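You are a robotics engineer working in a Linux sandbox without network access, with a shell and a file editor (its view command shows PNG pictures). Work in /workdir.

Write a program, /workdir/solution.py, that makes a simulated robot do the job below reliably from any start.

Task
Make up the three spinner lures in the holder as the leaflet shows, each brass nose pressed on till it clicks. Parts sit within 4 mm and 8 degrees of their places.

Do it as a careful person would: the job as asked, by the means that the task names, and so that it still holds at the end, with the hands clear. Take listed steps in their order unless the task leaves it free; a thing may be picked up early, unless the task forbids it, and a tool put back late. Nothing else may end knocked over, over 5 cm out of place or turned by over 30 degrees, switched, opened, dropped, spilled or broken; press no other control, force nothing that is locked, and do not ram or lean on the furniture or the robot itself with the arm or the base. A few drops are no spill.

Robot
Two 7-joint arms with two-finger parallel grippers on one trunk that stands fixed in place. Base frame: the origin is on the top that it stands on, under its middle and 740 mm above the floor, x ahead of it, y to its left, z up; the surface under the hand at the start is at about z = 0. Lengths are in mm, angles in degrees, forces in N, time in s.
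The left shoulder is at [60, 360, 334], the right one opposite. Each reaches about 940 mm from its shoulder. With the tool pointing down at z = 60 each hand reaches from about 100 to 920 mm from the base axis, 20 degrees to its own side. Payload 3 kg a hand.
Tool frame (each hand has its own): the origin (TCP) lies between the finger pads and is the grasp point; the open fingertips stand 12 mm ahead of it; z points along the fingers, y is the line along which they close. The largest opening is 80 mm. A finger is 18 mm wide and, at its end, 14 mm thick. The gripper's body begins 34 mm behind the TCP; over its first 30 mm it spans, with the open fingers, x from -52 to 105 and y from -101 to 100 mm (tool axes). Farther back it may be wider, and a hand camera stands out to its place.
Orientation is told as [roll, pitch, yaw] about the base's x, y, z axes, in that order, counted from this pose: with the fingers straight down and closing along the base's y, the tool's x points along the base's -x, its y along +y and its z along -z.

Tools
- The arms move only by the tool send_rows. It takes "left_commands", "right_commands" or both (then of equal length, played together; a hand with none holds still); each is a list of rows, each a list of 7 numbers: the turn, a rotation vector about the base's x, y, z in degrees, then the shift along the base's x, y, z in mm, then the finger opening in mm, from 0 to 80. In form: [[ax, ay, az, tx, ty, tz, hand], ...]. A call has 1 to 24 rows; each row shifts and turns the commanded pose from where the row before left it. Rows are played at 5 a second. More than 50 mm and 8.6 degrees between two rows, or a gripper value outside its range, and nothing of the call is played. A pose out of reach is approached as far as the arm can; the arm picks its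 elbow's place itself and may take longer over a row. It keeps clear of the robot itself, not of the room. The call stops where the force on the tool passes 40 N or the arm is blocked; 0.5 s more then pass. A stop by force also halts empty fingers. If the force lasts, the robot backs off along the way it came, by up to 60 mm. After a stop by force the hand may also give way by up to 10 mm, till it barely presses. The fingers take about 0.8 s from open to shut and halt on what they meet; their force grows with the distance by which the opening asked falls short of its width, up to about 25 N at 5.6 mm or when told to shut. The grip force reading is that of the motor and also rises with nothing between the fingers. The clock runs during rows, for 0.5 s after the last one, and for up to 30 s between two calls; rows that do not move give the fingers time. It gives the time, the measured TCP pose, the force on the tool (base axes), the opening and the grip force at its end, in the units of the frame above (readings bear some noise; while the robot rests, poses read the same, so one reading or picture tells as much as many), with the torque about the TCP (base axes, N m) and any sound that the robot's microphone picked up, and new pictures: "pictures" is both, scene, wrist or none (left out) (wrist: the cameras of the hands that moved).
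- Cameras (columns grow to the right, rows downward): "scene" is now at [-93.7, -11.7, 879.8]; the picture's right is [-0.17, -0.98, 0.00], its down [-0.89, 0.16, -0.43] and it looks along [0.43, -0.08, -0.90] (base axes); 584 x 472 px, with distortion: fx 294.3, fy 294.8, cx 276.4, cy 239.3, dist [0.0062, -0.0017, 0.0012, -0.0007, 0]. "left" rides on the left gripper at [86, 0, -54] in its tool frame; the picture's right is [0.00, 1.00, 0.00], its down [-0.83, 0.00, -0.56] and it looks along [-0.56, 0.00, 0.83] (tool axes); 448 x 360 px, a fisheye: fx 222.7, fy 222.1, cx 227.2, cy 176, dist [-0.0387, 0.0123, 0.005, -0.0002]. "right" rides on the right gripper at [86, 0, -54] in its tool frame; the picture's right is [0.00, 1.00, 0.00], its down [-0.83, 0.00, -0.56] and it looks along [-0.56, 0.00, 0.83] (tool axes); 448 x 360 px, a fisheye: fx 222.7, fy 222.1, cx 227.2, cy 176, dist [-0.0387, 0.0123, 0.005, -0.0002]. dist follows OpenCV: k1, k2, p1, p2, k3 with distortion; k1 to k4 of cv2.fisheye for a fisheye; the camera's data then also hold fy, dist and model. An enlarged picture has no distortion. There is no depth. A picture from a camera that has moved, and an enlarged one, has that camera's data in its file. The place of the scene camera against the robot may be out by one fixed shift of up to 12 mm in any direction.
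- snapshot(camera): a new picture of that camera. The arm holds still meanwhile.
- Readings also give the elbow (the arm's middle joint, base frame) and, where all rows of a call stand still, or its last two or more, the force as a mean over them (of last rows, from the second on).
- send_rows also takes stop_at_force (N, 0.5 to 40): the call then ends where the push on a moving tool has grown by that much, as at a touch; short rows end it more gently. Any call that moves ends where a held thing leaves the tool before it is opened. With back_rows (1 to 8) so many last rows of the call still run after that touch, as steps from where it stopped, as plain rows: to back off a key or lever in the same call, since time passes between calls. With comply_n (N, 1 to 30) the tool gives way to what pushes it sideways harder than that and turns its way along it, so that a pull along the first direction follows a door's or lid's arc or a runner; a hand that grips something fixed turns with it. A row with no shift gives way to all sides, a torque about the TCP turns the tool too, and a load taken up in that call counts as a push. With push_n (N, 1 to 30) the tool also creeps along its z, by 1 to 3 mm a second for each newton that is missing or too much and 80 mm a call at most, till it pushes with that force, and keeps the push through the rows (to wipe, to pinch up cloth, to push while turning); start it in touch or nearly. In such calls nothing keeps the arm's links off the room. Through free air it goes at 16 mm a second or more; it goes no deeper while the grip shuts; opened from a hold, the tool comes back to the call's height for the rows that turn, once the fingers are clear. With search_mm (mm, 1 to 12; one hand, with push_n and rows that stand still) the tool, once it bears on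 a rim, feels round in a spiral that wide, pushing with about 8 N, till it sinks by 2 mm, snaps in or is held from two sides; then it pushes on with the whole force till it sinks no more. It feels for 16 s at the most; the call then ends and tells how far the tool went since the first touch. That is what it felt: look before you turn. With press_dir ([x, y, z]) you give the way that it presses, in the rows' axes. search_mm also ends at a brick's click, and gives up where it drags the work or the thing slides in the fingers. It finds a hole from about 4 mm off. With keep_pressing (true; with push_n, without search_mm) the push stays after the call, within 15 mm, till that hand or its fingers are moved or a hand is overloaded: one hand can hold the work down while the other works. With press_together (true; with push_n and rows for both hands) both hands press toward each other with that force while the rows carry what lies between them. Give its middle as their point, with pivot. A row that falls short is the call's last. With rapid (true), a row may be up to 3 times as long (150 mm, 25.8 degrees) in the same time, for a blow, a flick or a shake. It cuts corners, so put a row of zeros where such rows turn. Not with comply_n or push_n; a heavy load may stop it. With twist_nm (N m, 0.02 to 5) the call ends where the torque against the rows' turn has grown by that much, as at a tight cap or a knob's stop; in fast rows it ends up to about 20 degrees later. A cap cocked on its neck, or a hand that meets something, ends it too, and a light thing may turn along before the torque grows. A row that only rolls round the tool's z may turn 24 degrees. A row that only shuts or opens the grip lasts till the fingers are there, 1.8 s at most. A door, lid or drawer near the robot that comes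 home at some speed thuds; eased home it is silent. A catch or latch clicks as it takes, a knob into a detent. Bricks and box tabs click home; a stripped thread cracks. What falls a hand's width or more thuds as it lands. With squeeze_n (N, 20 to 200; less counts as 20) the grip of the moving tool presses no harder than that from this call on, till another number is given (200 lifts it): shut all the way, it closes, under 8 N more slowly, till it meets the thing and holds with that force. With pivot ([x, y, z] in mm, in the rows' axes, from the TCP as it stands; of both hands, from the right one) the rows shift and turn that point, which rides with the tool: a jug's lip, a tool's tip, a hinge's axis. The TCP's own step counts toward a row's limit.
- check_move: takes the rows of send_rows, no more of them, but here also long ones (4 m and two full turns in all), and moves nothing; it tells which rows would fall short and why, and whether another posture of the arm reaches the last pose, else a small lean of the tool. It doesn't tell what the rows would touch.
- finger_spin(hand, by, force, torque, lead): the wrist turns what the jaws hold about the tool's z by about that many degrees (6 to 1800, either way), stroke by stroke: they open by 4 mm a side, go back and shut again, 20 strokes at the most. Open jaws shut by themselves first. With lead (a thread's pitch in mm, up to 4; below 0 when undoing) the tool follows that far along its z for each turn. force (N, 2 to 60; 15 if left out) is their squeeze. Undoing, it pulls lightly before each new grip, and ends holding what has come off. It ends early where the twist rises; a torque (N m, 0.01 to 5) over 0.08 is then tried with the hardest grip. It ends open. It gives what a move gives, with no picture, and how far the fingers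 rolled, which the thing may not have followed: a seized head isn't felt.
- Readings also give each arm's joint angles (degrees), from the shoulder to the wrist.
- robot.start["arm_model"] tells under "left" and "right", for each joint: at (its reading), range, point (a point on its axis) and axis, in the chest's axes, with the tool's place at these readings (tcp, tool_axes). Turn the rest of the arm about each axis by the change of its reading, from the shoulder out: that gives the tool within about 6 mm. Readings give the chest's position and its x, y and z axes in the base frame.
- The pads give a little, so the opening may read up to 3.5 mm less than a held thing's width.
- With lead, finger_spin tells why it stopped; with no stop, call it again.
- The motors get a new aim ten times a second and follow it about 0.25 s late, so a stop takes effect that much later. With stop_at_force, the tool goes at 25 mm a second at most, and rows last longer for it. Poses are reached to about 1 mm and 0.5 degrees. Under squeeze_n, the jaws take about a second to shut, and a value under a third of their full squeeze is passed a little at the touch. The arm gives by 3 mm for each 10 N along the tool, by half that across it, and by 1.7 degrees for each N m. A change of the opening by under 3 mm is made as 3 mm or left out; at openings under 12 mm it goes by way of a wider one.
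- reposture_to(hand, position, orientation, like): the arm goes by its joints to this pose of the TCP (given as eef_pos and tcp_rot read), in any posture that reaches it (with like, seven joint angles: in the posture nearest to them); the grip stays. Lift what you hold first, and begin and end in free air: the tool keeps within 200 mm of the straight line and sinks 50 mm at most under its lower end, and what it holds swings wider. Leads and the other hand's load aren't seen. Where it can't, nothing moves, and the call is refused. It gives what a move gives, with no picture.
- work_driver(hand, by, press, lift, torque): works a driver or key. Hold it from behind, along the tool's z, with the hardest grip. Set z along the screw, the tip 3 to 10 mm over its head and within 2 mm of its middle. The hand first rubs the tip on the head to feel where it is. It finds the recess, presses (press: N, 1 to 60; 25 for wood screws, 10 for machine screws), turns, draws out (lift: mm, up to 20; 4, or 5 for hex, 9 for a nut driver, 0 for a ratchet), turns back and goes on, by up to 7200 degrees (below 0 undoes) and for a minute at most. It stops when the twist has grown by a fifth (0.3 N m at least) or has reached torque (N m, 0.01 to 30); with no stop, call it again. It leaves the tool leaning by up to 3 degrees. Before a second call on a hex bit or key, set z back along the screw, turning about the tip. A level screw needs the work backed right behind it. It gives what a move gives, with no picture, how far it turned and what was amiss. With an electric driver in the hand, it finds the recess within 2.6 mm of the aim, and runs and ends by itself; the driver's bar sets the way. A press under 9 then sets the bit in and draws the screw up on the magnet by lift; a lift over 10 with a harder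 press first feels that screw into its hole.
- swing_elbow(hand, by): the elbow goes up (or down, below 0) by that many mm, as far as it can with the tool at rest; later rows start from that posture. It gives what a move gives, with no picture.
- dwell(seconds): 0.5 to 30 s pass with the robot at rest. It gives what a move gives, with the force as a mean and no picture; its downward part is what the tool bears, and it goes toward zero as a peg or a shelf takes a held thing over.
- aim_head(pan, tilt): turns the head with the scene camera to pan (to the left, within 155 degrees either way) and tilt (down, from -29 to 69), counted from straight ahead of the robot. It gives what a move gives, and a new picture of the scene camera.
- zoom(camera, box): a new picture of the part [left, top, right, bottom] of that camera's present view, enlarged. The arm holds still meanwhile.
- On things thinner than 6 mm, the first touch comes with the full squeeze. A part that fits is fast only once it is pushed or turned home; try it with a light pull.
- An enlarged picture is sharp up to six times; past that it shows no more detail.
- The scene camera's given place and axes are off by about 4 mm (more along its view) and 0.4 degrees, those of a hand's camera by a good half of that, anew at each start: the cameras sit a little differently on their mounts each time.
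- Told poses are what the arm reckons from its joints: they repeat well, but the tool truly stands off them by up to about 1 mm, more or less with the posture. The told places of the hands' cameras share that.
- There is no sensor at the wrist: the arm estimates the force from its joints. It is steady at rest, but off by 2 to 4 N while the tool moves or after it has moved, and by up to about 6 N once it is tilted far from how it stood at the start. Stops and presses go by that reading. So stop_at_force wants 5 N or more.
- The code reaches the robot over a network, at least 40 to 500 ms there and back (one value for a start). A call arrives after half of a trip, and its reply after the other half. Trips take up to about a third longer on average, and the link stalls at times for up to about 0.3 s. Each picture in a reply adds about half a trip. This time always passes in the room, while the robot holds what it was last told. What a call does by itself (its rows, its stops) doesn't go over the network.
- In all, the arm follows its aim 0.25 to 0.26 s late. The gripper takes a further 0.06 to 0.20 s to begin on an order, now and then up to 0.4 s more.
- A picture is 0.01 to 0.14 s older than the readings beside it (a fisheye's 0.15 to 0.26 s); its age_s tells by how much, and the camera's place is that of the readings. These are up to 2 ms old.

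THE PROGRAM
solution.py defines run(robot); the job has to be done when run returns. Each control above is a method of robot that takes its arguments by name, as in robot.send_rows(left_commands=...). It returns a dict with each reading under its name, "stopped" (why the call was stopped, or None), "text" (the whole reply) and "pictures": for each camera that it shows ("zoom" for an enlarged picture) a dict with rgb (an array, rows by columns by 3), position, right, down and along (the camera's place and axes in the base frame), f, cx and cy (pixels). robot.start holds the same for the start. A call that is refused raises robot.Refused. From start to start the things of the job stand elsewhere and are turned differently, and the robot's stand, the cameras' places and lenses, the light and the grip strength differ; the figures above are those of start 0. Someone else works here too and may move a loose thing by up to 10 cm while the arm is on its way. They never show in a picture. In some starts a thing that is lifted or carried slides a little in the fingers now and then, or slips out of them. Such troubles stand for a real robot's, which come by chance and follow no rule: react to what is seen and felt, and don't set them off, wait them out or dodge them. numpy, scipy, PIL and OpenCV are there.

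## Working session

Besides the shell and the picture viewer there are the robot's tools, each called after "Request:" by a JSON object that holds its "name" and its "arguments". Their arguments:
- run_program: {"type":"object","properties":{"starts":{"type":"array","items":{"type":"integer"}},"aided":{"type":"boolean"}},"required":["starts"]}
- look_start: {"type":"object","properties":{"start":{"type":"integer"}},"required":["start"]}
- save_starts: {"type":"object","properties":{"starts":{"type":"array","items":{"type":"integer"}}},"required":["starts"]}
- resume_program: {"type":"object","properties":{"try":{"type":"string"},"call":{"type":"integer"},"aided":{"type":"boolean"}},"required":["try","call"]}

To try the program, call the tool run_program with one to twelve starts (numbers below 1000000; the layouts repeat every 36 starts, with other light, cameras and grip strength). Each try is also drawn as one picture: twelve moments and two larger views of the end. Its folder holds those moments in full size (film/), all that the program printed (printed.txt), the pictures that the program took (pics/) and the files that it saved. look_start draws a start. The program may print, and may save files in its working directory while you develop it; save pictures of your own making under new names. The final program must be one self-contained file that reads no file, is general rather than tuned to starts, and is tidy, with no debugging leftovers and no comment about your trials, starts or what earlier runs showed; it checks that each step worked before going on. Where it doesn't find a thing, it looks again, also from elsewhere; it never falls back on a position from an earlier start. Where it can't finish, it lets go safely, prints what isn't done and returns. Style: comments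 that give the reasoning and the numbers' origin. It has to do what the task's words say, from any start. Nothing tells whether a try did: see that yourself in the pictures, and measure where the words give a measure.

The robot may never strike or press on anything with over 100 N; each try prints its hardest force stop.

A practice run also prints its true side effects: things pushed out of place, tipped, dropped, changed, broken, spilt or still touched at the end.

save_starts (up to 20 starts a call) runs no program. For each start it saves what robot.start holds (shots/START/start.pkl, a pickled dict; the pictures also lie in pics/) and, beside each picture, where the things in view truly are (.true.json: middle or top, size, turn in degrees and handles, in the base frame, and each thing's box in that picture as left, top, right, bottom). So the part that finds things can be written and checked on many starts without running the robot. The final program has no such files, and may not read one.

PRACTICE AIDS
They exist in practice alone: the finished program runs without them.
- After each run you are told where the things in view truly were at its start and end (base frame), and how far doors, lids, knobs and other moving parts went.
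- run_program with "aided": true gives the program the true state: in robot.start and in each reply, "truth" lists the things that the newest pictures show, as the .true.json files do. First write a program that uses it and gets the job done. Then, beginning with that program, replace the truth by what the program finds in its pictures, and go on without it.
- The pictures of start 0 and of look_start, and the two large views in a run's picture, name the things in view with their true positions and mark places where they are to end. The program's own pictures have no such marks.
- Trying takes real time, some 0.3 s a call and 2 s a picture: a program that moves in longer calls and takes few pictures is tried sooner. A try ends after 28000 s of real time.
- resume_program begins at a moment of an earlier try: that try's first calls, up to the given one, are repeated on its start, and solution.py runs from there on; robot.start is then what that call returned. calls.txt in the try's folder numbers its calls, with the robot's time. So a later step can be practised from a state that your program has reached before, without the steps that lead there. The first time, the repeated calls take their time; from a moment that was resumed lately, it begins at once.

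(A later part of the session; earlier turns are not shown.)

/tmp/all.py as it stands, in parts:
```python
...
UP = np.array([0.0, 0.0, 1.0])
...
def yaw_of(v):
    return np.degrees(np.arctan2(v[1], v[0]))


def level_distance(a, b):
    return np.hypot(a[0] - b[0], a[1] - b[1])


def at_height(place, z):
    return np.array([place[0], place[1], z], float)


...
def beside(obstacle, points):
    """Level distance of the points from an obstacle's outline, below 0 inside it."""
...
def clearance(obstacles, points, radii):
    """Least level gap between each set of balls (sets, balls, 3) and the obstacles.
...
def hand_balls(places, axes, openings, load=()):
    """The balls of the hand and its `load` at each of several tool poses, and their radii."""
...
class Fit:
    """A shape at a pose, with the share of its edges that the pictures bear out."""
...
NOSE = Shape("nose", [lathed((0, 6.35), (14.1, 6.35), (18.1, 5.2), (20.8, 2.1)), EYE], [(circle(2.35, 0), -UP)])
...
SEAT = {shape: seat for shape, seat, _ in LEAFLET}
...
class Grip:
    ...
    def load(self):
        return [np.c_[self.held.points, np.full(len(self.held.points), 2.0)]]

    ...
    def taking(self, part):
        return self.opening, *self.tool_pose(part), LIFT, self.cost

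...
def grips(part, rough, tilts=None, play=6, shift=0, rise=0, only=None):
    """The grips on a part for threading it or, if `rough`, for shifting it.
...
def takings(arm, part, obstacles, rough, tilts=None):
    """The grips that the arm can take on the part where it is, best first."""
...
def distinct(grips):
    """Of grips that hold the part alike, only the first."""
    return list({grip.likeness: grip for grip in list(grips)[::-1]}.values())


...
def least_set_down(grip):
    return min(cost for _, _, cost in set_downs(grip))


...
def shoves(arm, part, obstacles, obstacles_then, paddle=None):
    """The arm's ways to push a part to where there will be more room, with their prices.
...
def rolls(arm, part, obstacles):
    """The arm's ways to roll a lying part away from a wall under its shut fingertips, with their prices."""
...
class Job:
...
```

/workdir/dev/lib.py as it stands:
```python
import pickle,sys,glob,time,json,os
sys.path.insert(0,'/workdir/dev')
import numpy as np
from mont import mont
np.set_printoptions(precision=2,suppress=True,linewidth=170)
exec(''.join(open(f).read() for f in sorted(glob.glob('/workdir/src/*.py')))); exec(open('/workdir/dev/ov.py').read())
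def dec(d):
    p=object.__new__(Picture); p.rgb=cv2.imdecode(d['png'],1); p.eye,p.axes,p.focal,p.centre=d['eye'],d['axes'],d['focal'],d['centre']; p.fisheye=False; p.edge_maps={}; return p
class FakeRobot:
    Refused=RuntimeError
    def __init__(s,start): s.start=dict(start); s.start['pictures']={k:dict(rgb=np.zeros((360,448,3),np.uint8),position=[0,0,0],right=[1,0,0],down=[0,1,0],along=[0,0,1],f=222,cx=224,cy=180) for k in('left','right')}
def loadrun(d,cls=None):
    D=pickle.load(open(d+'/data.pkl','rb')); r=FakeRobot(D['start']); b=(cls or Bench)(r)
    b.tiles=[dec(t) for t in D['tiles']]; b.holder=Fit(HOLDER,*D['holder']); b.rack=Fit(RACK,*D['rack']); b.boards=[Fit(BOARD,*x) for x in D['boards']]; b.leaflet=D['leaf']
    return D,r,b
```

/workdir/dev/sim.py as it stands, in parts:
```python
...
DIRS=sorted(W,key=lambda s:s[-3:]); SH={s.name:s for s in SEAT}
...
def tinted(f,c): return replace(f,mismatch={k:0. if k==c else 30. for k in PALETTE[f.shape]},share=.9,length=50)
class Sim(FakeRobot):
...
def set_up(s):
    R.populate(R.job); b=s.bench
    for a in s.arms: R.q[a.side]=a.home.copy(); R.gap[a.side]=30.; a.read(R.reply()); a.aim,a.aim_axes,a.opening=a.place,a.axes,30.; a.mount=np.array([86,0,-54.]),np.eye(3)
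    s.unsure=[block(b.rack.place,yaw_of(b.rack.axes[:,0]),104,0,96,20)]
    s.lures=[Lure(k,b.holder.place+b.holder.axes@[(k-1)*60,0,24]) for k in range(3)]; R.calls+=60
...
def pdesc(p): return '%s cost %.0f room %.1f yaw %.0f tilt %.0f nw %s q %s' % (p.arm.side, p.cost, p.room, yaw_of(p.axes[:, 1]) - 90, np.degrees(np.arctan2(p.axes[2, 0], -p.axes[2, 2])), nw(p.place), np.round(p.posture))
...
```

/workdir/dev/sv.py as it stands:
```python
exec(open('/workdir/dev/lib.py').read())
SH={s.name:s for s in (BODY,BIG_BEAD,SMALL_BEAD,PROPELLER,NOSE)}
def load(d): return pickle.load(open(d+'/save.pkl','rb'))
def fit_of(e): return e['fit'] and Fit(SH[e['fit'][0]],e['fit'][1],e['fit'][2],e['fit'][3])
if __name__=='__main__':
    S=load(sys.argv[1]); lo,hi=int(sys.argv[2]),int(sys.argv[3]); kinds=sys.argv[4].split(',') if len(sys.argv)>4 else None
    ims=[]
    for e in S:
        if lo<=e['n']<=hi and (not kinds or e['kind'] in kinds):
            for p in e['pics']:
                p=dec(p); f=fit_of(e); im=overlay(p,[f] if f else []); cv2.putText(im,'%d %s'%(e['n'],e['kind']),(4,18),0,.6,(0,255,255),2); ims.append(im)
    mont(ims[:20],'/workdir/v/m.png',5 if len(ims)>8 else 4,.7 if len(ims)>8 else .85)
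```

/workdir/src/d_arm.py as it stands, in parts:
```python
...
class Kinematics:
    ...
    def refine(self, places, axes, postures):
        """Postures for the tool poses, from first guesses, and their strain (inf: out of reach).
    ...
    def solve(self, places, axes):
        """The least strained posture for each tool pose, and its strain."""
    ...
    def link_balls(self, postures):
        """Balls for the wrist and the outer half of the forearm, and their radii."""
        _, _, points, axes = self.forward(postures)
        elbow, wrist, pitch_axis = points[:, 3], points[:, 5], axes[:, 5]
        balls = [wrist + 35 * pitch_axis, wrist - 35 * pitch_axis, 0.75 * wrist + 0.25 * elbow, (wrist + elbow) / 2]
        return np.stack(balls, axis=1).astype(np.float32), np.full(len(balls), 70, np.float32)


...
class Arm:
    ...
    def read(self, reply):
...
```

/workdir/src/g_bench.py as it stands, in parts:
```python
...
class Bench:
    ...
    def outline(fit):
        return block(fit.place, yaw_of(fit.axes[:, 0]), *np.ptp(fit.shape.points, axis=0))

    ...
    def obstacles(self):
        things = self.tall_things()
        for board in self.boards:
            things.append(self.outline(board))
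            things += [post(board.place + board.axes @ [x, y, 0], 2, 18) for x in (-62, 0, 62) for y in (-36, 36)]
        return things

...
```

```bash
cd /workdir && grep -n "PRINT\|travel\|pick\|shove\|SURVEY\|HIDING\|stopped" runs/042_start373/log.txt | cut -c1-200
```

```text
11:[73 100s]    travel: no clear way for the right arm [-60. -10.   0. 125.   0.  65.  -0.] [ 79.  20.   0. 141.  -0.  20.  49.]
17:[115 172s]    travel: the right arm refuses the way [148.  -9.  12. 136.  -2.  81.  -3.] [144.   4.   0. 167.  -5.  54.  -1.]
29:[203 317s]    travel: no clear way for the left arm [ 54.  40.   1. 102.  -1.  38.  26.] [ 72.   5.  -0. 163. -28.  25. -22.]
34:[216 341s] SURVEY
37:[253 397s]    travel: no clear way for the right arm [143.  -6.  30. 161.  -3.  69.  -6.] [  83.    5.   -0.  146.   19.   40. -143.]
40:[279 447s] HIDING ['small bead']
43:[294 480s]    travel: no clear way for the right arm [-58. -10.  -2. 125.  -0.  65.   0.] [ 89.   9.   0. 129.   9.  55.  23.]
45:[303 494s]    travel: no clear way for the right arm [-58. -10.  -2. 125.  -0.  65.   0.] [ 89.  24.   0. 129.  11.  41.  20.]
46:[303 494s]    travel: no clear way for the right arm [-58. -10.  -2. 125.  -0.  65.   0.] [ 85.  10.   0. 140.  27.  34.  62.]
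56:[340 556s] PRINT moving the yellow small bead to where there is more room
59:[348 588s]  pick small bead 18.8 left cost 115 room 4.1 yaw -255 tilt 50 at [-56.24  77.32  16.11] q [ 127.    8.   -0.  169. -126.   48.   -3.]
67:[381 651s]  pick body 14.1 left cost 7 room 15.0 yaw -210 tilt -0 at [ 380.19 -110.47   72.  ] q [  56.   23.   -0.  123.    0.   34. -154.]
74:[410 693s] PRINT yellow lure: yellow body in place
79:[417 705s]  pick body 14.1 left cost 7 room 15.0 yaw -210 tilt -0 at [312.79 -31.03  72.  ] q [  57.   10.   -0.  144.    0.   26. -153.]
86:[444 740s] PRINT green lure: green body in place
91:[451 753s]  pick body 14.1 left cost 7 room 15.0 yaw 15 tilt -0 at [347.08 -70.83  72.  ] q [ 56.  17.  -0. 134.   0.  29.  71.]
96:[474 788s]    stopped: stopped in row 8 (left hand): the force on the tool changed by as much as was asked; the c [('left', [318.7, -191.3, 73.6], [-0.6, -0.8, 2.5])]
99:[480 794s] PRINT blue lure: blue body in place
103:[488 808s]  pick big bead 27.6 left cost 23 room 5.6 yaw 45 tilt 12 at [ 220.04 -221.93   15.11] q [ 74.  34.  -0. 118.  25.  25.  97.]
110:[513 849s] PRINT yellow lure: red big bead in place
114:[518 855s]  pick big bead 27.6 left cost 16 room 15.0 yaw -225 tilt -12 at [114.18 -99.55  15.11] q [  82.   21.   -0.  137.   14.   32. -155.]
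121:[546 897s] PRINT green lure: orange big bead in place
125:[553 910s]  pick big bead 27.6 left cost 18 room 11.9 yaw 15 tilt 12 at [279.39  55.28  15.11] q [ 56.  12.  -1. 154.  34.  21.  38.]
132:[581 952s] PRINT blue lure: pink big bead in place
138:[589 966s]  pick propeller 22.8 left cost 60 room 2.4 yaw 58 tilt 24 at [191.09  41.06  28.12] q [ 70.   7.   0. 159.  94.  19.  37.]
145:[615 1007s] PRINT yellow lure: gold propeller in place
151:[621 1017s]  pick propeller 46.6 left cost 87 room 11.3 yaw -117 tilt 36 at [384.61  -7.47  20.3 ] q [ 57.  28.  -0. 124. -39.  55. -30.]
157:[641 1053s]  pick propeller 22.8 left cost 26 room 10.4 yaw -187 tilt 24 at [286.24  31.6   16.12] q [ 53.  14.  -1. 150. -96.  17. -41.]
164:[667 1092s] PRINT green lure: silver propeller in place
169:[674 1105s]  pick propeller 16.8 left cost 55 room 4.8 yaw -171 tilt -24 at [144.83 108.38  28.12] q [  68.   -1.   -0.  170.   56.   29. -157.]
176:[701 1145s] PRINT blue lure: gold propeller in place
178:[701 1145s]    travel: no clear way for the left arm [  62.   39.    3.   90.    6.   73. -163.] [ 50.   5.  -0. 163.  12.  26.   9.]
181:[708 1158s]  pick small bead 24.8 left cost 28 room 15.0 yaw -150 tilt -24 at [239.04 136.44  16.12] q [  48.    5.   -0.  165.   59.   28. -158.]
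188:[738 1203s] PRINT yellow lure: black small bead in place
194:[745 1217s]  pick small bead 24.8 left cost 79 room 15.0 yaw 30 tilt 24 at [ 261.73 -400.08   16.12] q [71. 64.  0. 60. 29. 55. 84.]
195:[746 1221s]    travel: the left arm refuses the way [66. 44.  2. 77. 34. 59. 80.] [71. 64.  0. 60. 29. 55. 84.]
196:[746 1221s] PRINT no arm finds a way there
200:[752 1230s]  pick small bead 24.8 left cost 79 room 15.0 yaw -150 tilt -24 at [ 262.58 -400.14   16.12] q [ 71.  64.  -0.  60.  29.  55. -96.]
201:[753 1234s]    travel: the left arm refuses the way [ 67.  54.   1.  70.  35.  57. -12.] [ 71.  64.  -0.  60.  29.  55. -96.]
202:[753 1234s] PRINT no arm finds a way there
208:[764 1253s]  pick small bead 24.8 right cost 23 room 15.0 yaw -15 tilt 50 at [ 264.89 -400.57   16.11] q [-12.  15.  -0. 155.   2.  61.   0.]
214:[784 1291s]  pick small bead 24.8 right cost 14 room 15.0 yaw -195 tilt -24 at [ 404.4  -446.41   16.12] q [ -14.   15.    0.  147.    0.   42. -180.]
221:[812 1329s] PRINT green lure: white small bead in place
225:[821 1344s]  pick small bead 24.8 left cost 22 room 7.9 yaw 0 tilt 24 at [  84.69 -147.38   16.12] q [ 84.  26.  -0. 129.  43.  36.  45.]
232:[851 1386s] PRINT blue lure: yellow small bead in place
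238:[860 1401s]  pick nose 24.7 right cost 23 room 10.3 yaw 51 tilt -30 at [ 556.17 -386.46   16.39] q [  -4.   23.    0.  136.   83.   24. -134.]
244:[882 1443s]  pick nose 24.7 right cost 15 room 15.0 yaw -240 tilt -24 at [ 577.01 -403.51   16.12] q [  -9.   30.   -0.  120.   25.   49. -149.]
260:[917 1490s] PRINT yellow lure: brass nose in place
266:[923 1500s]  pick nose 16.7 right cost 71 room 3.6 yaw 86 tilt -24 at [ 541.98 -214.67   16.12] q [  16.   24.    0.  134.   60.   26. -126.]
272:[947 1546s]  pick nose 24.7 left cost 17 room 11.7 yaw -45 tilt -24 at [ 513.57 -300.65   28.12] q [ 54.  57.   1.  78. -14.  22.  22.]
287:[981 1597s] PRINT green lure: brass nose in place
291:[987 1608s] PRINT the nose is no longer where it was
296:[995 1621s] PRINT no room to take the brass nose
298:[996 1630s] SURVEY
302:[1017 1655s] PRINT no room to take the brass nose
304:[1018 1664s] SURVEY
313:[1051 1715s] PRINT no room to take the brass nose
315:[1052 1724s] SURVEY
317:[1082 1771s]    travel: the right arm refuses the way [147.  -9.  13. 136.  -2.  81.  -3.] [144.   4.   0. 167.  -5.  54.  -1.]
319:[1087 1775s] HIDING ['nose']
350:[1354 2253s]    travel: no clear way for the right arm [ 46. -11.   2. 152.  18.  55.  35.] [  86.   25.    0.  129.   15.   54. -166.]
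355:[1386 2315s] PRINT no room to take the brass nose
356:[1389 2330s] PRINT The yellow lure is done.
357:[1389 2330s] PRINT The green lure is done.
358:[1389 2330s] PRINT The blue lure is not done: no room to take the brass nose.
```

```bash
cd /workdir && sed -n '5,66p;288,318p' runs/042_start373/log.txt | cut -c1-220; rm -f v/m.png; python dev/sv.py runs/042_start373 985 1020 inspect
```

```text
[61 85s]    up share 0.77
[61 85s]  inspect left nw [199. 243.] green body share 0.77 at [313.72 -31.23   4.  ] tilt 0.0 yaw -0 | ('green lure body', array([ 0.72, -0.23,  0.  ]), 0) 1s
[66 90s]    up share 0.87
[66 90s]  inspect left nw [195. 295.] blue body share 0.87 at [347.15 -70.81   4.  ] tilt 0.0 yaw 0 | ('blue lure body', array([ 0.15, -0.81,  0.  ]), 0) 1s
[71 95s]    up share 0.87
[71 95s]  inspect left nw [191. 347.] yellow body share 0.87 at [ 380.75 -110.73    4.  ] tilt 0.0 yaw 0 | ('yellow lure body', array([ 0.75, -0.73,  0.  ]), 0) 1s
[73 100s]    travel: no clear way for the right arm [-60. -10.   0. 125.   0.  65.  -0.] [ 79.  20.   0. 141.  -0.  20.  49.]
[81 110s]  inspect left nw [184.  29.] gold propeller share 0.82 at [148.62 107.25  12.  ] tilt 0.0 yaw 9 | ('gold propeller', array([ 0.62, -0.75,  0.  ]), 0) 5s
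[86 118s]  inspect left nw [165. 107.] gold propeller share 0.82 at [191.52  40.63  12.  ] tilt 0.0 yaw 58 | ('gold propeller', array([ 0.52, -0.37,  0.  ]), 0) 4s
[92 128s]  inspect left nw [172. 146.] brass nose share 0.80 at [211.41  18.76  18.35] tilt 90.0 yaw -102 | ('brass nose', array([-0.47, -1.08, -0.65]), 90) 4s
[97 138s]  inspect left nw [ 11. 150.] orange big bead share 0.99 at [114.47 -99.34   0.  ] tilt 0.0 yaw -0 | ('big orange bead', array([-0.53, -0.34,  0.  ]), 0) 2s
[103 147s]  inspect left nw [237. 158.] pink big bead share 0.95 at [279.17  54.93   0.  ] tilt 0.0 yaw 2 | ('big pink bead', array([ 0.17, -1.07,  0.  ]), 0) 2s
[115 172s]    travel: the right arm refuses the way [148.  -9.  12. 136.  -2.  81.  -3.] [144.   4.   0. 167.  -5.  54.  -1.]
[120 176s]  inspect right nw [-211.  194.] None 6s
[136 205s]  inspect left nw [270. 287.] silver propeller share 0.80 at [384.69  -7.4    0.  ] tilt 0.0 yaw 153 | ('silver propeller', array([-0.31, -0.4 ,  0.  ]), 0) 6s
[142 216s]  inspect left nw [ 18. 390.] None 1s
[152 232s]  inspect right nw [237. 528.] brass nose share 0.82 at [ 543.38 -195.28    6.35] tilt 90.0 yaw -4 | ('brass nose', array([-0.57,  0.33, -0.65]), 90) 4s
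[157 240s]  inspect right nw [122. 664.] brass nose share 0.85 at [ 563.7  -376.72    6.34] tilt 90.0 yaw -38 | ('brass nose', array([ 0.39,  0.74, -0.66]), 90) 5s
[165 254s]  inspect left nw [264.  71.] black small bead share 0.85 at [240.11 136.55   0.  ] tilt 0.0 yaw -0 | ('small black bead', array([ 1.11, -0.45, -0.5 ]), 0) 3s
[172 266s]  inspect left nw [197. 443.] None 4s
[181 282s]  inspect right nw [-97. 459.] white small bead share 0.99 at [ 261.49 -399.73    0.  ] tilt 0.0 yaw -0 | ('small white bead', array([-0.51,  0.27, -0.5 ]), 0) 4s
[190 297s]  inspect left nw [184. -13.] None 4s
[196 306s]  inspect left nw [ 84. 130.] None 4s
[203 317s]  inspect left nw [155. 442.] None 5s
[203 317s]    travel: no clear way for the left arm [ 54.  40.   1. 102.  -1.  38.  26.] [ 72.   5.  -0. 163. -28.  25. -22.]
[210 330s]  inspect left nw [172.  65.] None 6s
[216 341s]  inspect left nw [147. 134.] None 4s
[216 341s] head [-8.32  0.15 -1.33 -0.26  0.29 -0.35] 11 rack [346.77 -70.88   0.  ] boards [array([ 478.22, -280.51,   -0.  ]), array([127.24,  58.39,   0.  ])]
[216 341s] SWEEP 0
[216 341s] SURVEY
[236 368s]  inspect left nw [ -1. 314.] red big bead share 0.94 at [ 220.56 -222.02    0.  ] tilt 0.0 yaw -0 | ('big red bead', array([ 0.56, -0.02,  0.  ]), 0) 3s
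[253 397s]  inspect right nw [-213.  194.] None 5s
[253 397s]    travel: no clear way for the right arm [143.  -6.  30. 161.  -3.  69.  -6.] [  83.    5.   -0.  146.   19.   40. -143.]
[268 427s]  inspect left nw [74. 16.] None 9s
[279 447s]  inspect right nw [81. 55.] None 4s
[279 447s] HIDING ['small bead']
[279 447s] SWEEP 3
[292 471s]  inspect left nw [ 87. 119.] None 5s
[294 480s]    travel: no clear way for the right arm [-58. -10.  -2. 125.  -0.  65.   0.] [ 89.   9.   0. 129.   9.  55.  23.]
[301 488s]  inspect left nw [ 81. -43.] None 5s
[303 494s]    travel: no clear way for the right arm [-58. -10.  -2. 125.  -0.  65.   0.] [ 89.  24.   0. 129.  11.  41.  20.]
[303 494s]    travel: no clear way for the right arm [-58. -10.  -2. 125.  -0.  65.   0.] [ 85.  10.   0. 140.  27.  34.  62.]
[310 504s]  inspect left nw [117. -49.] None 7s
[321 523s]  inspect left nw [ 66. 134.] None 5s
[340 556s]  inspect left nw [ 12. -88.] yellow small bead share 0.90 at [-53.75  68.99   0.  ] tilt 0.0 yaw 0 | ('small yellow bead', array([ 0.25, -1.01, -0.5 ]), 0) 4s
[340 556s] SWEEP 4
[340 556s]  shift? nose [221.57  16.56  18.35] later 127 Grip 4s
[340 556s]  shift? nose [221.57  16.56  18.35]  113 Grip 4s
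[340 556s]  shift? big bead [114.47 -99.34   7.  ] later 16 Grip 3s
[340 556s]  shift? big bead [ 220.56 -222.02    7.  ] later 27 Grip 2s
[340 556s]  shift? small bead [-53.75  68.99   5.5 ]  126 Grip 3s
[340 556s] PRINT moving the yellow small bead to where there is more room
[348 588s]  inspect left nw [ 11. -87.] yellow small bead share 0.92 at [-54.33  70.16   0.  ] tilt 0.0 yaw 1 | ('small yellow bead', array([-0.33,  0.16, -0.5 ]), 0) 2s
[348 588s]  shift? small bead [-54.33  70.16   5.5 ]  115 Grip 1s
[348 588s]  pick small bead 18.8 left cost 115 room 4.1 yaw -255 tilt 50 at [-56.24  77.32  16.11] q [ 127.    8.   -0.  169. -126.   48.   -3.]
[354 601s]   gap 11.0 held [-7.8  -0.   16.08]
[367 630s]   let go at [  90.8 -147.7   17.9] F [ 1.  -1.   1.7] gap 11.0 tilt 45 part [  84.91 -147.68    1.02] tilt 5
[374 638s]  inspect left nw [-45. 164.] yellow small bead share 0.98 at [  85.35 -147.34    0.  ] tilt 0.0 yaw -0 | ('small yellow bead', array([ 0.35, -0.34, -0.5 ]), 0) 1s
[374 638s]  choose True (14.1, 'left cost 7 room 15.0 yaw -210 tilt 0 at [ 380.75 -110.73   72.  ] q [  56.   23.   -0.  123.    0.   34. -154.]') 1s
[381 651s]    up share 0.88
[381 651s]  inspect left nw [191. 348.] yellow body share 0.88 at [ 380.19 -110.47    4.  ] tilt 0.0 yaw -0 | ('yellow lure body', array([ 0.19, -0.47,  0.  ]), 0) 2s
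[381 651s]  choose True (14.1, 'left cost 7 room 15.0 yaw -210 tilt -0 at [ 380.19 -110.47   72.  ] q [  56.   23.   -0.  123.    0.   34. -154.]') 0s
[981 1597s]  shift? nose [221.57  16.56  18.35]  127 Grip 4s
[981 1597s]  choose False (24.7, 'left cost 27 room 9.5 yaw -192 tilt 36 at [222.65  16.32  28.5 ] q [  69.   10.   -0.  155. -102.   30.  -26.]') 4s
[987 1608s]  inspect left nw [168. 145.] None 2s
[987 1608s] PRINT the nose is no longer where it was
[988 1611s] SWEEP 1
[995 1621s]  inspect left nw [156. 149.] brass nose share 0.77 at [205.27  -5.6    6.33] tilt 90.0 yaw -63 | ('brass nose', array([ 0.22, -0.48,  0.33]), 90) 5s
[995 1621s]  shift? nose [214.53  -0.86   6.33]  inf NoneType 3s
[995 1621s]  choose True None 3s
[995 1621s] PRINT no room to take the brass nose
[996 1630s] SWEEP 0
[996 1630s] SURVEY
[1017 1655s]  inspect right nw [152. 151.] brass nose share 0.80 at [205.02  -4.65   6.33] tilt 90.0 yaw -62 | ('brass nose', array([-0.07,  0.55,  0.33]), 90) 4s
[1017 1655s]  shift? nose [214.25   0.15   6.33]  inf NoneType 4s
[1017 1655s]  choose True None 4s
[1017 1655s] PRINT no room to take the brass nose
[1018 1664s] SWEEP 0
[1018 1664s] SURVEY
[1041 1691s]  inspect right nw [152. 151.] brass nose share 0.80 at [205.23  -4.74   6.33] tilt 90.0 yaw -62 | ('brass nose', array([0.11, 0.52, 0.33]), 90) 4s
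[1041 1691s]  shift? nose [214.43   0.11   6.33]  284 Grip 4s
[1041 1691s]  choose False (np.float64(35.9848935220667), 'left cost 184 room 1.8 yaw -227 tilt -12 at [219.19  -5.03  18.91] q [  66.   14.   -0.  148.    8.   29. -168.]') 4s
[1051 1715s]  inspect left nw [152. 152.] brass nose share 0.79 at [205.44  -5.6    6.34] tilt 90.0 yaw -64 | ('brass nose', array([ 0.49, -0.68,  0.34]), 90) 2s
[1051 1715s]  shift? nose [214.78  -1.01   6.34]  inf NoneType 2s
[1051 1715s]  choose True None 2s
[1051 1715s]  shift? nose [214.78  -1.01   6.34]  inf NoneType 4s
[1051 1715s]  choose True None 4s
[1051 1715s] PRINT no room to take the brass nose
[1052 1724s] SWEEP 0
[1052 1724s] SURVEY
[1072 1747s]  inspect right nw [108. 443.] None 5s
[1082 1771s]    travel: the right arm refuses the way [147.  -9.  13. 136.  -2.  81.  -3.] [144.   4.   0. 167.  -5.  54.  -1.]
[1087 1775s]  inspect right nw [-213.  194.] None 7s
```

View /workdir/v/m.png

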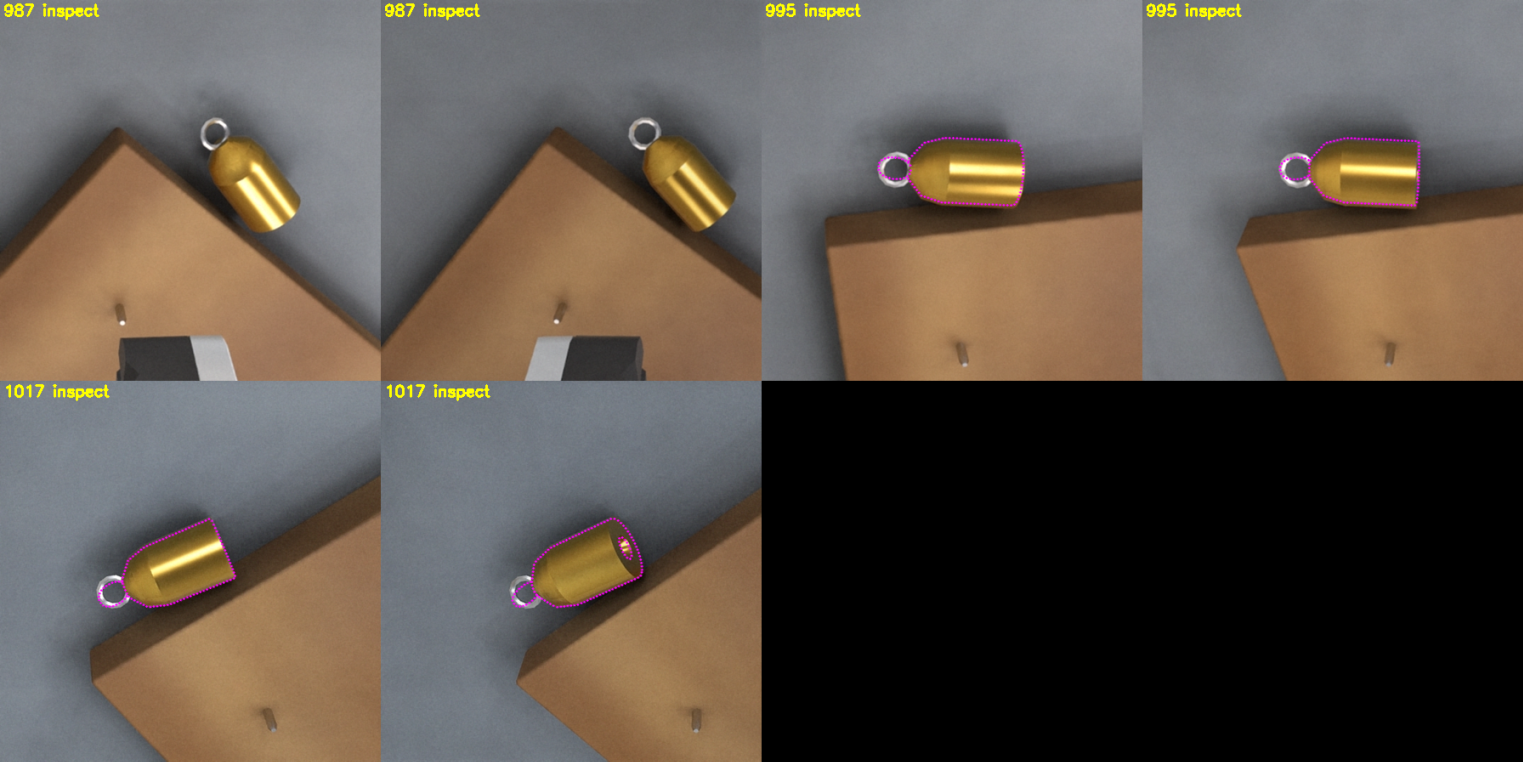

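```bash
cd /workdir && cat > dev/t373.py <<'EOF'
import sys; sys.argv=['x']
exec(open('/workdir/dev/sim.py').read().split("if __name__=='__main__'")[0])
P=builtins.print
R=Sim(DIRS[13],0); job=R.job=Job(R); sc=job.scout; sc.set_up(); sc.unsure=[]
b=job.bench; P(b.holder.place,[(x.place,yaw_of(x.axes[:,0])) for x in b.boards])
for l in sc.lures:
    for sh in SEAT:
        if sh is not NOSE or l.hole[0]<300: l.parts[sh]=Fit(sh,at_height(l.hole,SEAT[sh]),b.holder.axes)
S=pickle.load(open('/workdir/runs/042_start373/save.pkl','rb'))
e=[e for e in S if e['n']==995][0]; part=tinted(Fit(NOSE,e['fit'][1],e['fit'][2]),'brass'); P(part.axes)
sc.parts=[part]
bd=min(b.boards,key=lambda x:level_distance(x.place,part.middle))
for place in (bd.place.copy(),np.array([127.24,58.39,0])):
  bd.place=place
  P('gap',beside(b.outline(bd),part.points).min())
  for arm in sc.arms:
    obs=sc.obstacles(arm,[part])
    for g in distinct(takings(arm,part,obs,True))[-5:]: P('%.1f'%g.width,pdesc(g.pose),'set %.0f'%least_set_down(g))
    for p,s in sorted(rolls(arm,part,obs),key=lambda x:x[0])[:2]: P('roll',p,s.shift,pdesc(s.pose))
    for p,s in sorted(shoves(arm,part,obs,obs),key=lambda x:x[0])[:2]: P('shove',p,s.shift,pdesc(s.pose))
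EOF
python dev/t373.py; grep -n "head \[" runs/042_start373/log.txt | cut -c1-250
```

```text
[ 275.1  -149.15    0.  ] [(array([ 477.55, -280.38,    0.  ]), np.float64(-44.96137536186207)), (array([125.75,  60.02,   0.  ]), np.float64(-51.87877887429619))]
[[ 0.04 -0.45  0.89]
 [-0.08  0.89  0.46]
 [-1.   -0.09 -0.  ]]
gap 2.502266080705965
gap 0.30436283931703656
3:[55 76s] head [-1.91  3.62 -0.41 -0.15 -0.08 -0.01] 1 rack [346.37 -70.57   0.  ] boards [array([ 477.07, -280.25,   -0.  ]), array([127.06,  59.22,   0.  ])]
32:[216 341s] head [-8.32  0.15 -1.33 -0.26  0.29 -0.35] 11 rack [346.77 -70.88   0.  ] boards [array([ 478.22, -280.51,   -0.  ]), array([127.24,  58.39,   0.  ])]
```

```bash
cd /workdir && sed -i '/^for place in/,$d' dev/t373.py && cat >> dev/t373.py <<'EOF'
arm=sc.arms[0]; obs=sc.obstacles(arm,[part]); P(part.middle,len(obs))
def why(opening,place,axes):
    H=hand_balls(place[None],axes[None],opening); c=sorted((clearance([t],*H)[0],i) for i,t in enumerate(obs))[:2]
    return [('%.1f'%a,np.round(obs[i][:2]).tolist(),obs[i].top) for a,i in c],arm.joints.solve([place],[axes])[1],sc.arms[1].joints.solve([place],[axes])[1]
for var in ((3,0,0),(2,3.5,0),(2,-3.5,0),(2,7,0),(2,-7,0)):
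  for g in grips(part,True,None,*var):
    o,p,a,_,c=g.taking(part)
    if abs(g.width-26.85)<.3 and np.isfinite(c) and g.tilt in(-24,0,24): P(var,'w %.1f'%g.width,'yaw %.0f'%(yaw_of(a[:,1])-90),g.tilt,why(o,p,a))
EOF
python dev/t373.py | cut -c1-220
```

```text
[ 275.1  -149.15    0.  ] [(array([ 477.55, -280.38,    0.  ]), np.float64(-44.96137536186207)), (array([125.75,  60.02,   0.  ]), np.float64(-51.87877887429619))]
[[ 0.04 -0.45  0.89]
 [-0.08  0.89  0.46]
 [-1.   -0.09 -0.  ]]
[214.53  -0.86   6.33] 60
(3, 0, 0) w 26.8 yaw -243 -24 ([('-27.9', [275.0, -149.0], 24.0), ('-8.5', [233.0, -107.0], 70.00000776770912)], array([0.2]), array([8.27]))
(3, 0, 0) w 26.8 yaw -243 0 ([('-5.2', [233.0, -107.0], 60.0000084667992), ('-4.3', [233.0, -107.0], 95.99999999989133)], array([inf]), array([inf]))
(3, 0, 0) w 26.8 yaw -243 24 ([('-1.4', [126.0, 60.0], 12.0), ('15.0', [742.0, 742.0], 2000.0)], array([31.04]), array([1.62]))
(3, 0, 0) w 26.8 yaw -63 -24 ([('-1.4', [126.0, 60.0], 12.0), ('-0.7', [154.0, 82.0], 18.0)], array([38.15]), array([10.01]))
(3, 0, 0) w 26.8 yaw -63 0 ([('-3.4', [126.0, 60.0], 12.0), ('15.0', [742.0, 742.0], 2000.0)], array([inf]), array([inf]))
(3, 0, 0) w 26.8 yaw -63 24 ([('-7.4', [126.0, 60.0], 12.0), ('0.7', [233.0, -107.0], 70.00000776770912)], array([0.39]), array([7.03]))
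(2, 3.5, 0) w 26.8 yaw -243 -24 ([('-27.1', [275.0, -149.0], 24.0), ('-10.6', [126.0, 60.0], 12.0)], array([0.2]), array([8.42]))
(2, 3.5, 0) w 26.8 yaw -243 0 ([('-6.6', [126.0, 60.0], 12.0), ('-4.2', [233.0, -107.0], 70.00000776770912)], array([inf]), array([inf]))
(2, 3.5, 0) w 26.8 yaw -243 24 ([('-4.6', [126.0, 60.0], 12.0), ('15.0', [742.0, 742.0], 2000.0)], array([32.18]), array([1.6]))
(2, 3.5, 0) w 26.8 yaw -63 -24 ([('-4.2', [154.0, 82.0], 18.0), ('2.2', [126.0, 60.0], 12.0)], array([inf]), array([9.99]))
(2, 3.5, 0) w 26.8 yaw -63 0 ([('0.3', [126.0, 60.0], 12.0), ('15.0', [742.0, 742.0], 2000.0)], array([inf]), array([inf]))
(2, 3.5, 0) w 26.8 yaw -63 24 ([('-3.8', [126.0, 60.0], 12.0), ('-1.5', [233.0, -107.0], 95.99999999989133)], array([0.39]), array([6.89]))
(2, -3.5, 0) w 26.8 yaw -243 -24 ([('-27.5', [275.0, -149.0], 24.0), ('-9.2', [233.0, -107.0], 70.00000776770912)], array([0.2]), array([8.12]))
(2, -3.5, 0) w 26.8 yaw -243 0 ([('-8.0', [233.0, -107.0], 60.0000084667992), ('-7.2', [233.0, -107.0], 95.99999999989133)], array([inf]), array([inf]))
(2, -3.5, 0) w 26.8 yaw -243 24 ([('2.2', [126.0, 60.0], 12.0), ('15.0', [742.0, 742.0], 2000.0)], array([29.97]), array([1.63]))
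(2, -3.5, 0) w 26.8 yaw -63 -24 ([('-4.6', [126.0, 60.0], 12.0), ('2.8', [154.0, 82.0], 18.0)], array([38.24]), array([10.03]))
(2, -3.5, 0) w 26.8 yaw -63 0 ([('-6.6', [126.0, 60.0], 12.0), ('15.0', [742.0, 742.0], 2000.0)], array([inf]), array([inf]))
(2, -3.5, 0) w 26.8 yaw -63 24 ([('-10.6', [126.0, 60.0], 12.0), ('3.2', [233.0, -107.0], 70.00000776770912)], array([0.39]), array([7.17]))
(2, 7, 0) w 26.8 yaw -243 -24 ([('-26.0', [275.0, -149.0], 24.0), ('-14.1', [126.0, 60.0], 12.0)], array([0.2]), array([8.57]))
(2, 7, 0) w 26.8 yaw -243 0 ([('-10.0', [126.0, 60.0], 12.0), ('-5.6', [233.0, -107.0], 70.00000776770912)], array([inf]), array([inf]))
(2, 7, 0) w 26.8 yaw -243 24 ([('-8.1', [126.0, 60.0], 12.0), ('15.0', [742.0, 742.0], 2000.0)], array([33.23]), array([1.58]))
(2, 7, 0) w 26.8 yaw -63 -24 ([('-4.2', [154.0, 82.0], 18.0), ('5.7', [126.0, 60.0], 12.0)], array([inf]), array([9.96]))
(2, 7, 0) w 26.8 yaw -63 0 ([('3.7', [126.0, 60.0], 12.0), ('15.0', [742.0, 742.0], 2000.0)], array([inf]), array([inf]))
(2, 7, 0) w 26.8 yaw -63 24 ([('-4.2', [233.0, -107.0], 95.99999999989133), ('-3.5', [233.0, -107.0], 108.85000020388779)], array([0.39]), array([6.75]))
(2, -7, 0) w 26.8 yaw -243 -24 ([('-27.4', [275.0, -149.0], 24.0), ('-8.7', [233.0, -107.0], 60.0000084667992)], array([0.19]), array([7.97]))
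(2, -7, 0) w 26.8 yaw -243 0 ([('-8.9', [233.0, -107.0], 60.0000084667992), ('-8.4', [233.0, -107.0], 95.99999999989133)], array([inf]), array([inf]))
(2, -7, 0) w 26.8 yaw -243 24 ([('5.7', [126.0, 60.0], 12.0), ('15.0', [742.0, 742.0], 2000.0)], array([29.02]), array([1.64]))
(2, -7, 0) w 26.8 yaw -63 -24 ([('-8.1', [126.0, 60.0], 12.0), ('6.3', [154.0, 82.0], 18.0)], array([38.44]), array([10.04]))
(2, -7, 0) w 26.8 yaw -63 0 ([('-10.0', [126.0, 60.0], 12.0), ('15.0', [742.0, 742.0], 2000.0)], array([inf]), array([inf]))
(2, -7, 0) w 26.8 yaw -63 24 ([('-14.1', [126.0, 60.0], 12.0), ('6.1', [233.0, -107.0], 70.00000776770912)], array([0.39]), array([7.31]))
```

```bash
cd /workdir && sed -i '/^for var in/,$d' dev/t373.py && cat >> dev/t373.py <<'EOF'
for arm in sc.arms:
 obs=sc.obstacles(arm,[part])
 for var in ((2,-3.5,0),(2,-7,0),(2,7,0)):
  for g in grips(part,True,None,*var):
    o,p,a,_,c=g.taking(part)
    if abs(g.width-26.85)<.3 and np.isfinite(c) and clearance(obs,*hand_balls(p[None],a[None],o))[0]>1.5:
        q,s=arm.joints.solve([p],[a]); q2,s2=arm.joints.refine((p+40*UP)[None],a[None],q); L=arm.joints.link_balls(q)
        P(arm.side,var,'yaw %.0f'%(yaw_of(a[:,1])-90),g.tilt,q.round(),s,s2,[('%.1f'%x,np.round(obs[i][:2]).tolist(),obs[i].top) for x,i in sorted((clearance([t],*L)[0],i) for i,t in enumerate(obs))[:1]],clearance(obs,*hand_balls(p[None],a[None],11)))
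EOF
python dev/t373.py | cut -c1-220
```

```text
[ 275.1  -149.15    0.  ] [(array([ 477.55, -280.38,    0.  ]), np.float64(-44.96137536186207)), (array([125.75,  60.02,   0.  ]), np.float64(-51.87877887429619))]
[[ 0.04 -0.45  0.89]
 [-0.08  0.89  0.46]
 [-1.   -0.09 -0.  ]]
[214.53  -0.86   6.33] 60
left (2, -3.5, 0) yaw -243 24 [[  39.   26.   19.  142. -153.   11.  -35.]] [29.97] [inf] [('15.0', [742.0, 742.0], 2000.0)] [4.12]
left (2, -7, 0) yaw -243 24 [[  38.   26.   20.  141. -152.   11.  -37.]] [29.02] [inf] [('15.0', [742.0, 742.0], 2000.0)] [7.56]
left (2, 7, 0) yaw -63 -12 [[ 55.  27.  20. 155.  43. -16. -33.]] [inf] [inf] [('15.0', [742.0, 742.0], 2000.0)] [6.4]
left (2, 7, 0) yaw -63 0 [[ 78.  23.  -6. 152.  23.   6. -14.]] [inf] [11.55] [('15.0', [742.0, 742.0], 2000.0)] [5.59]
```

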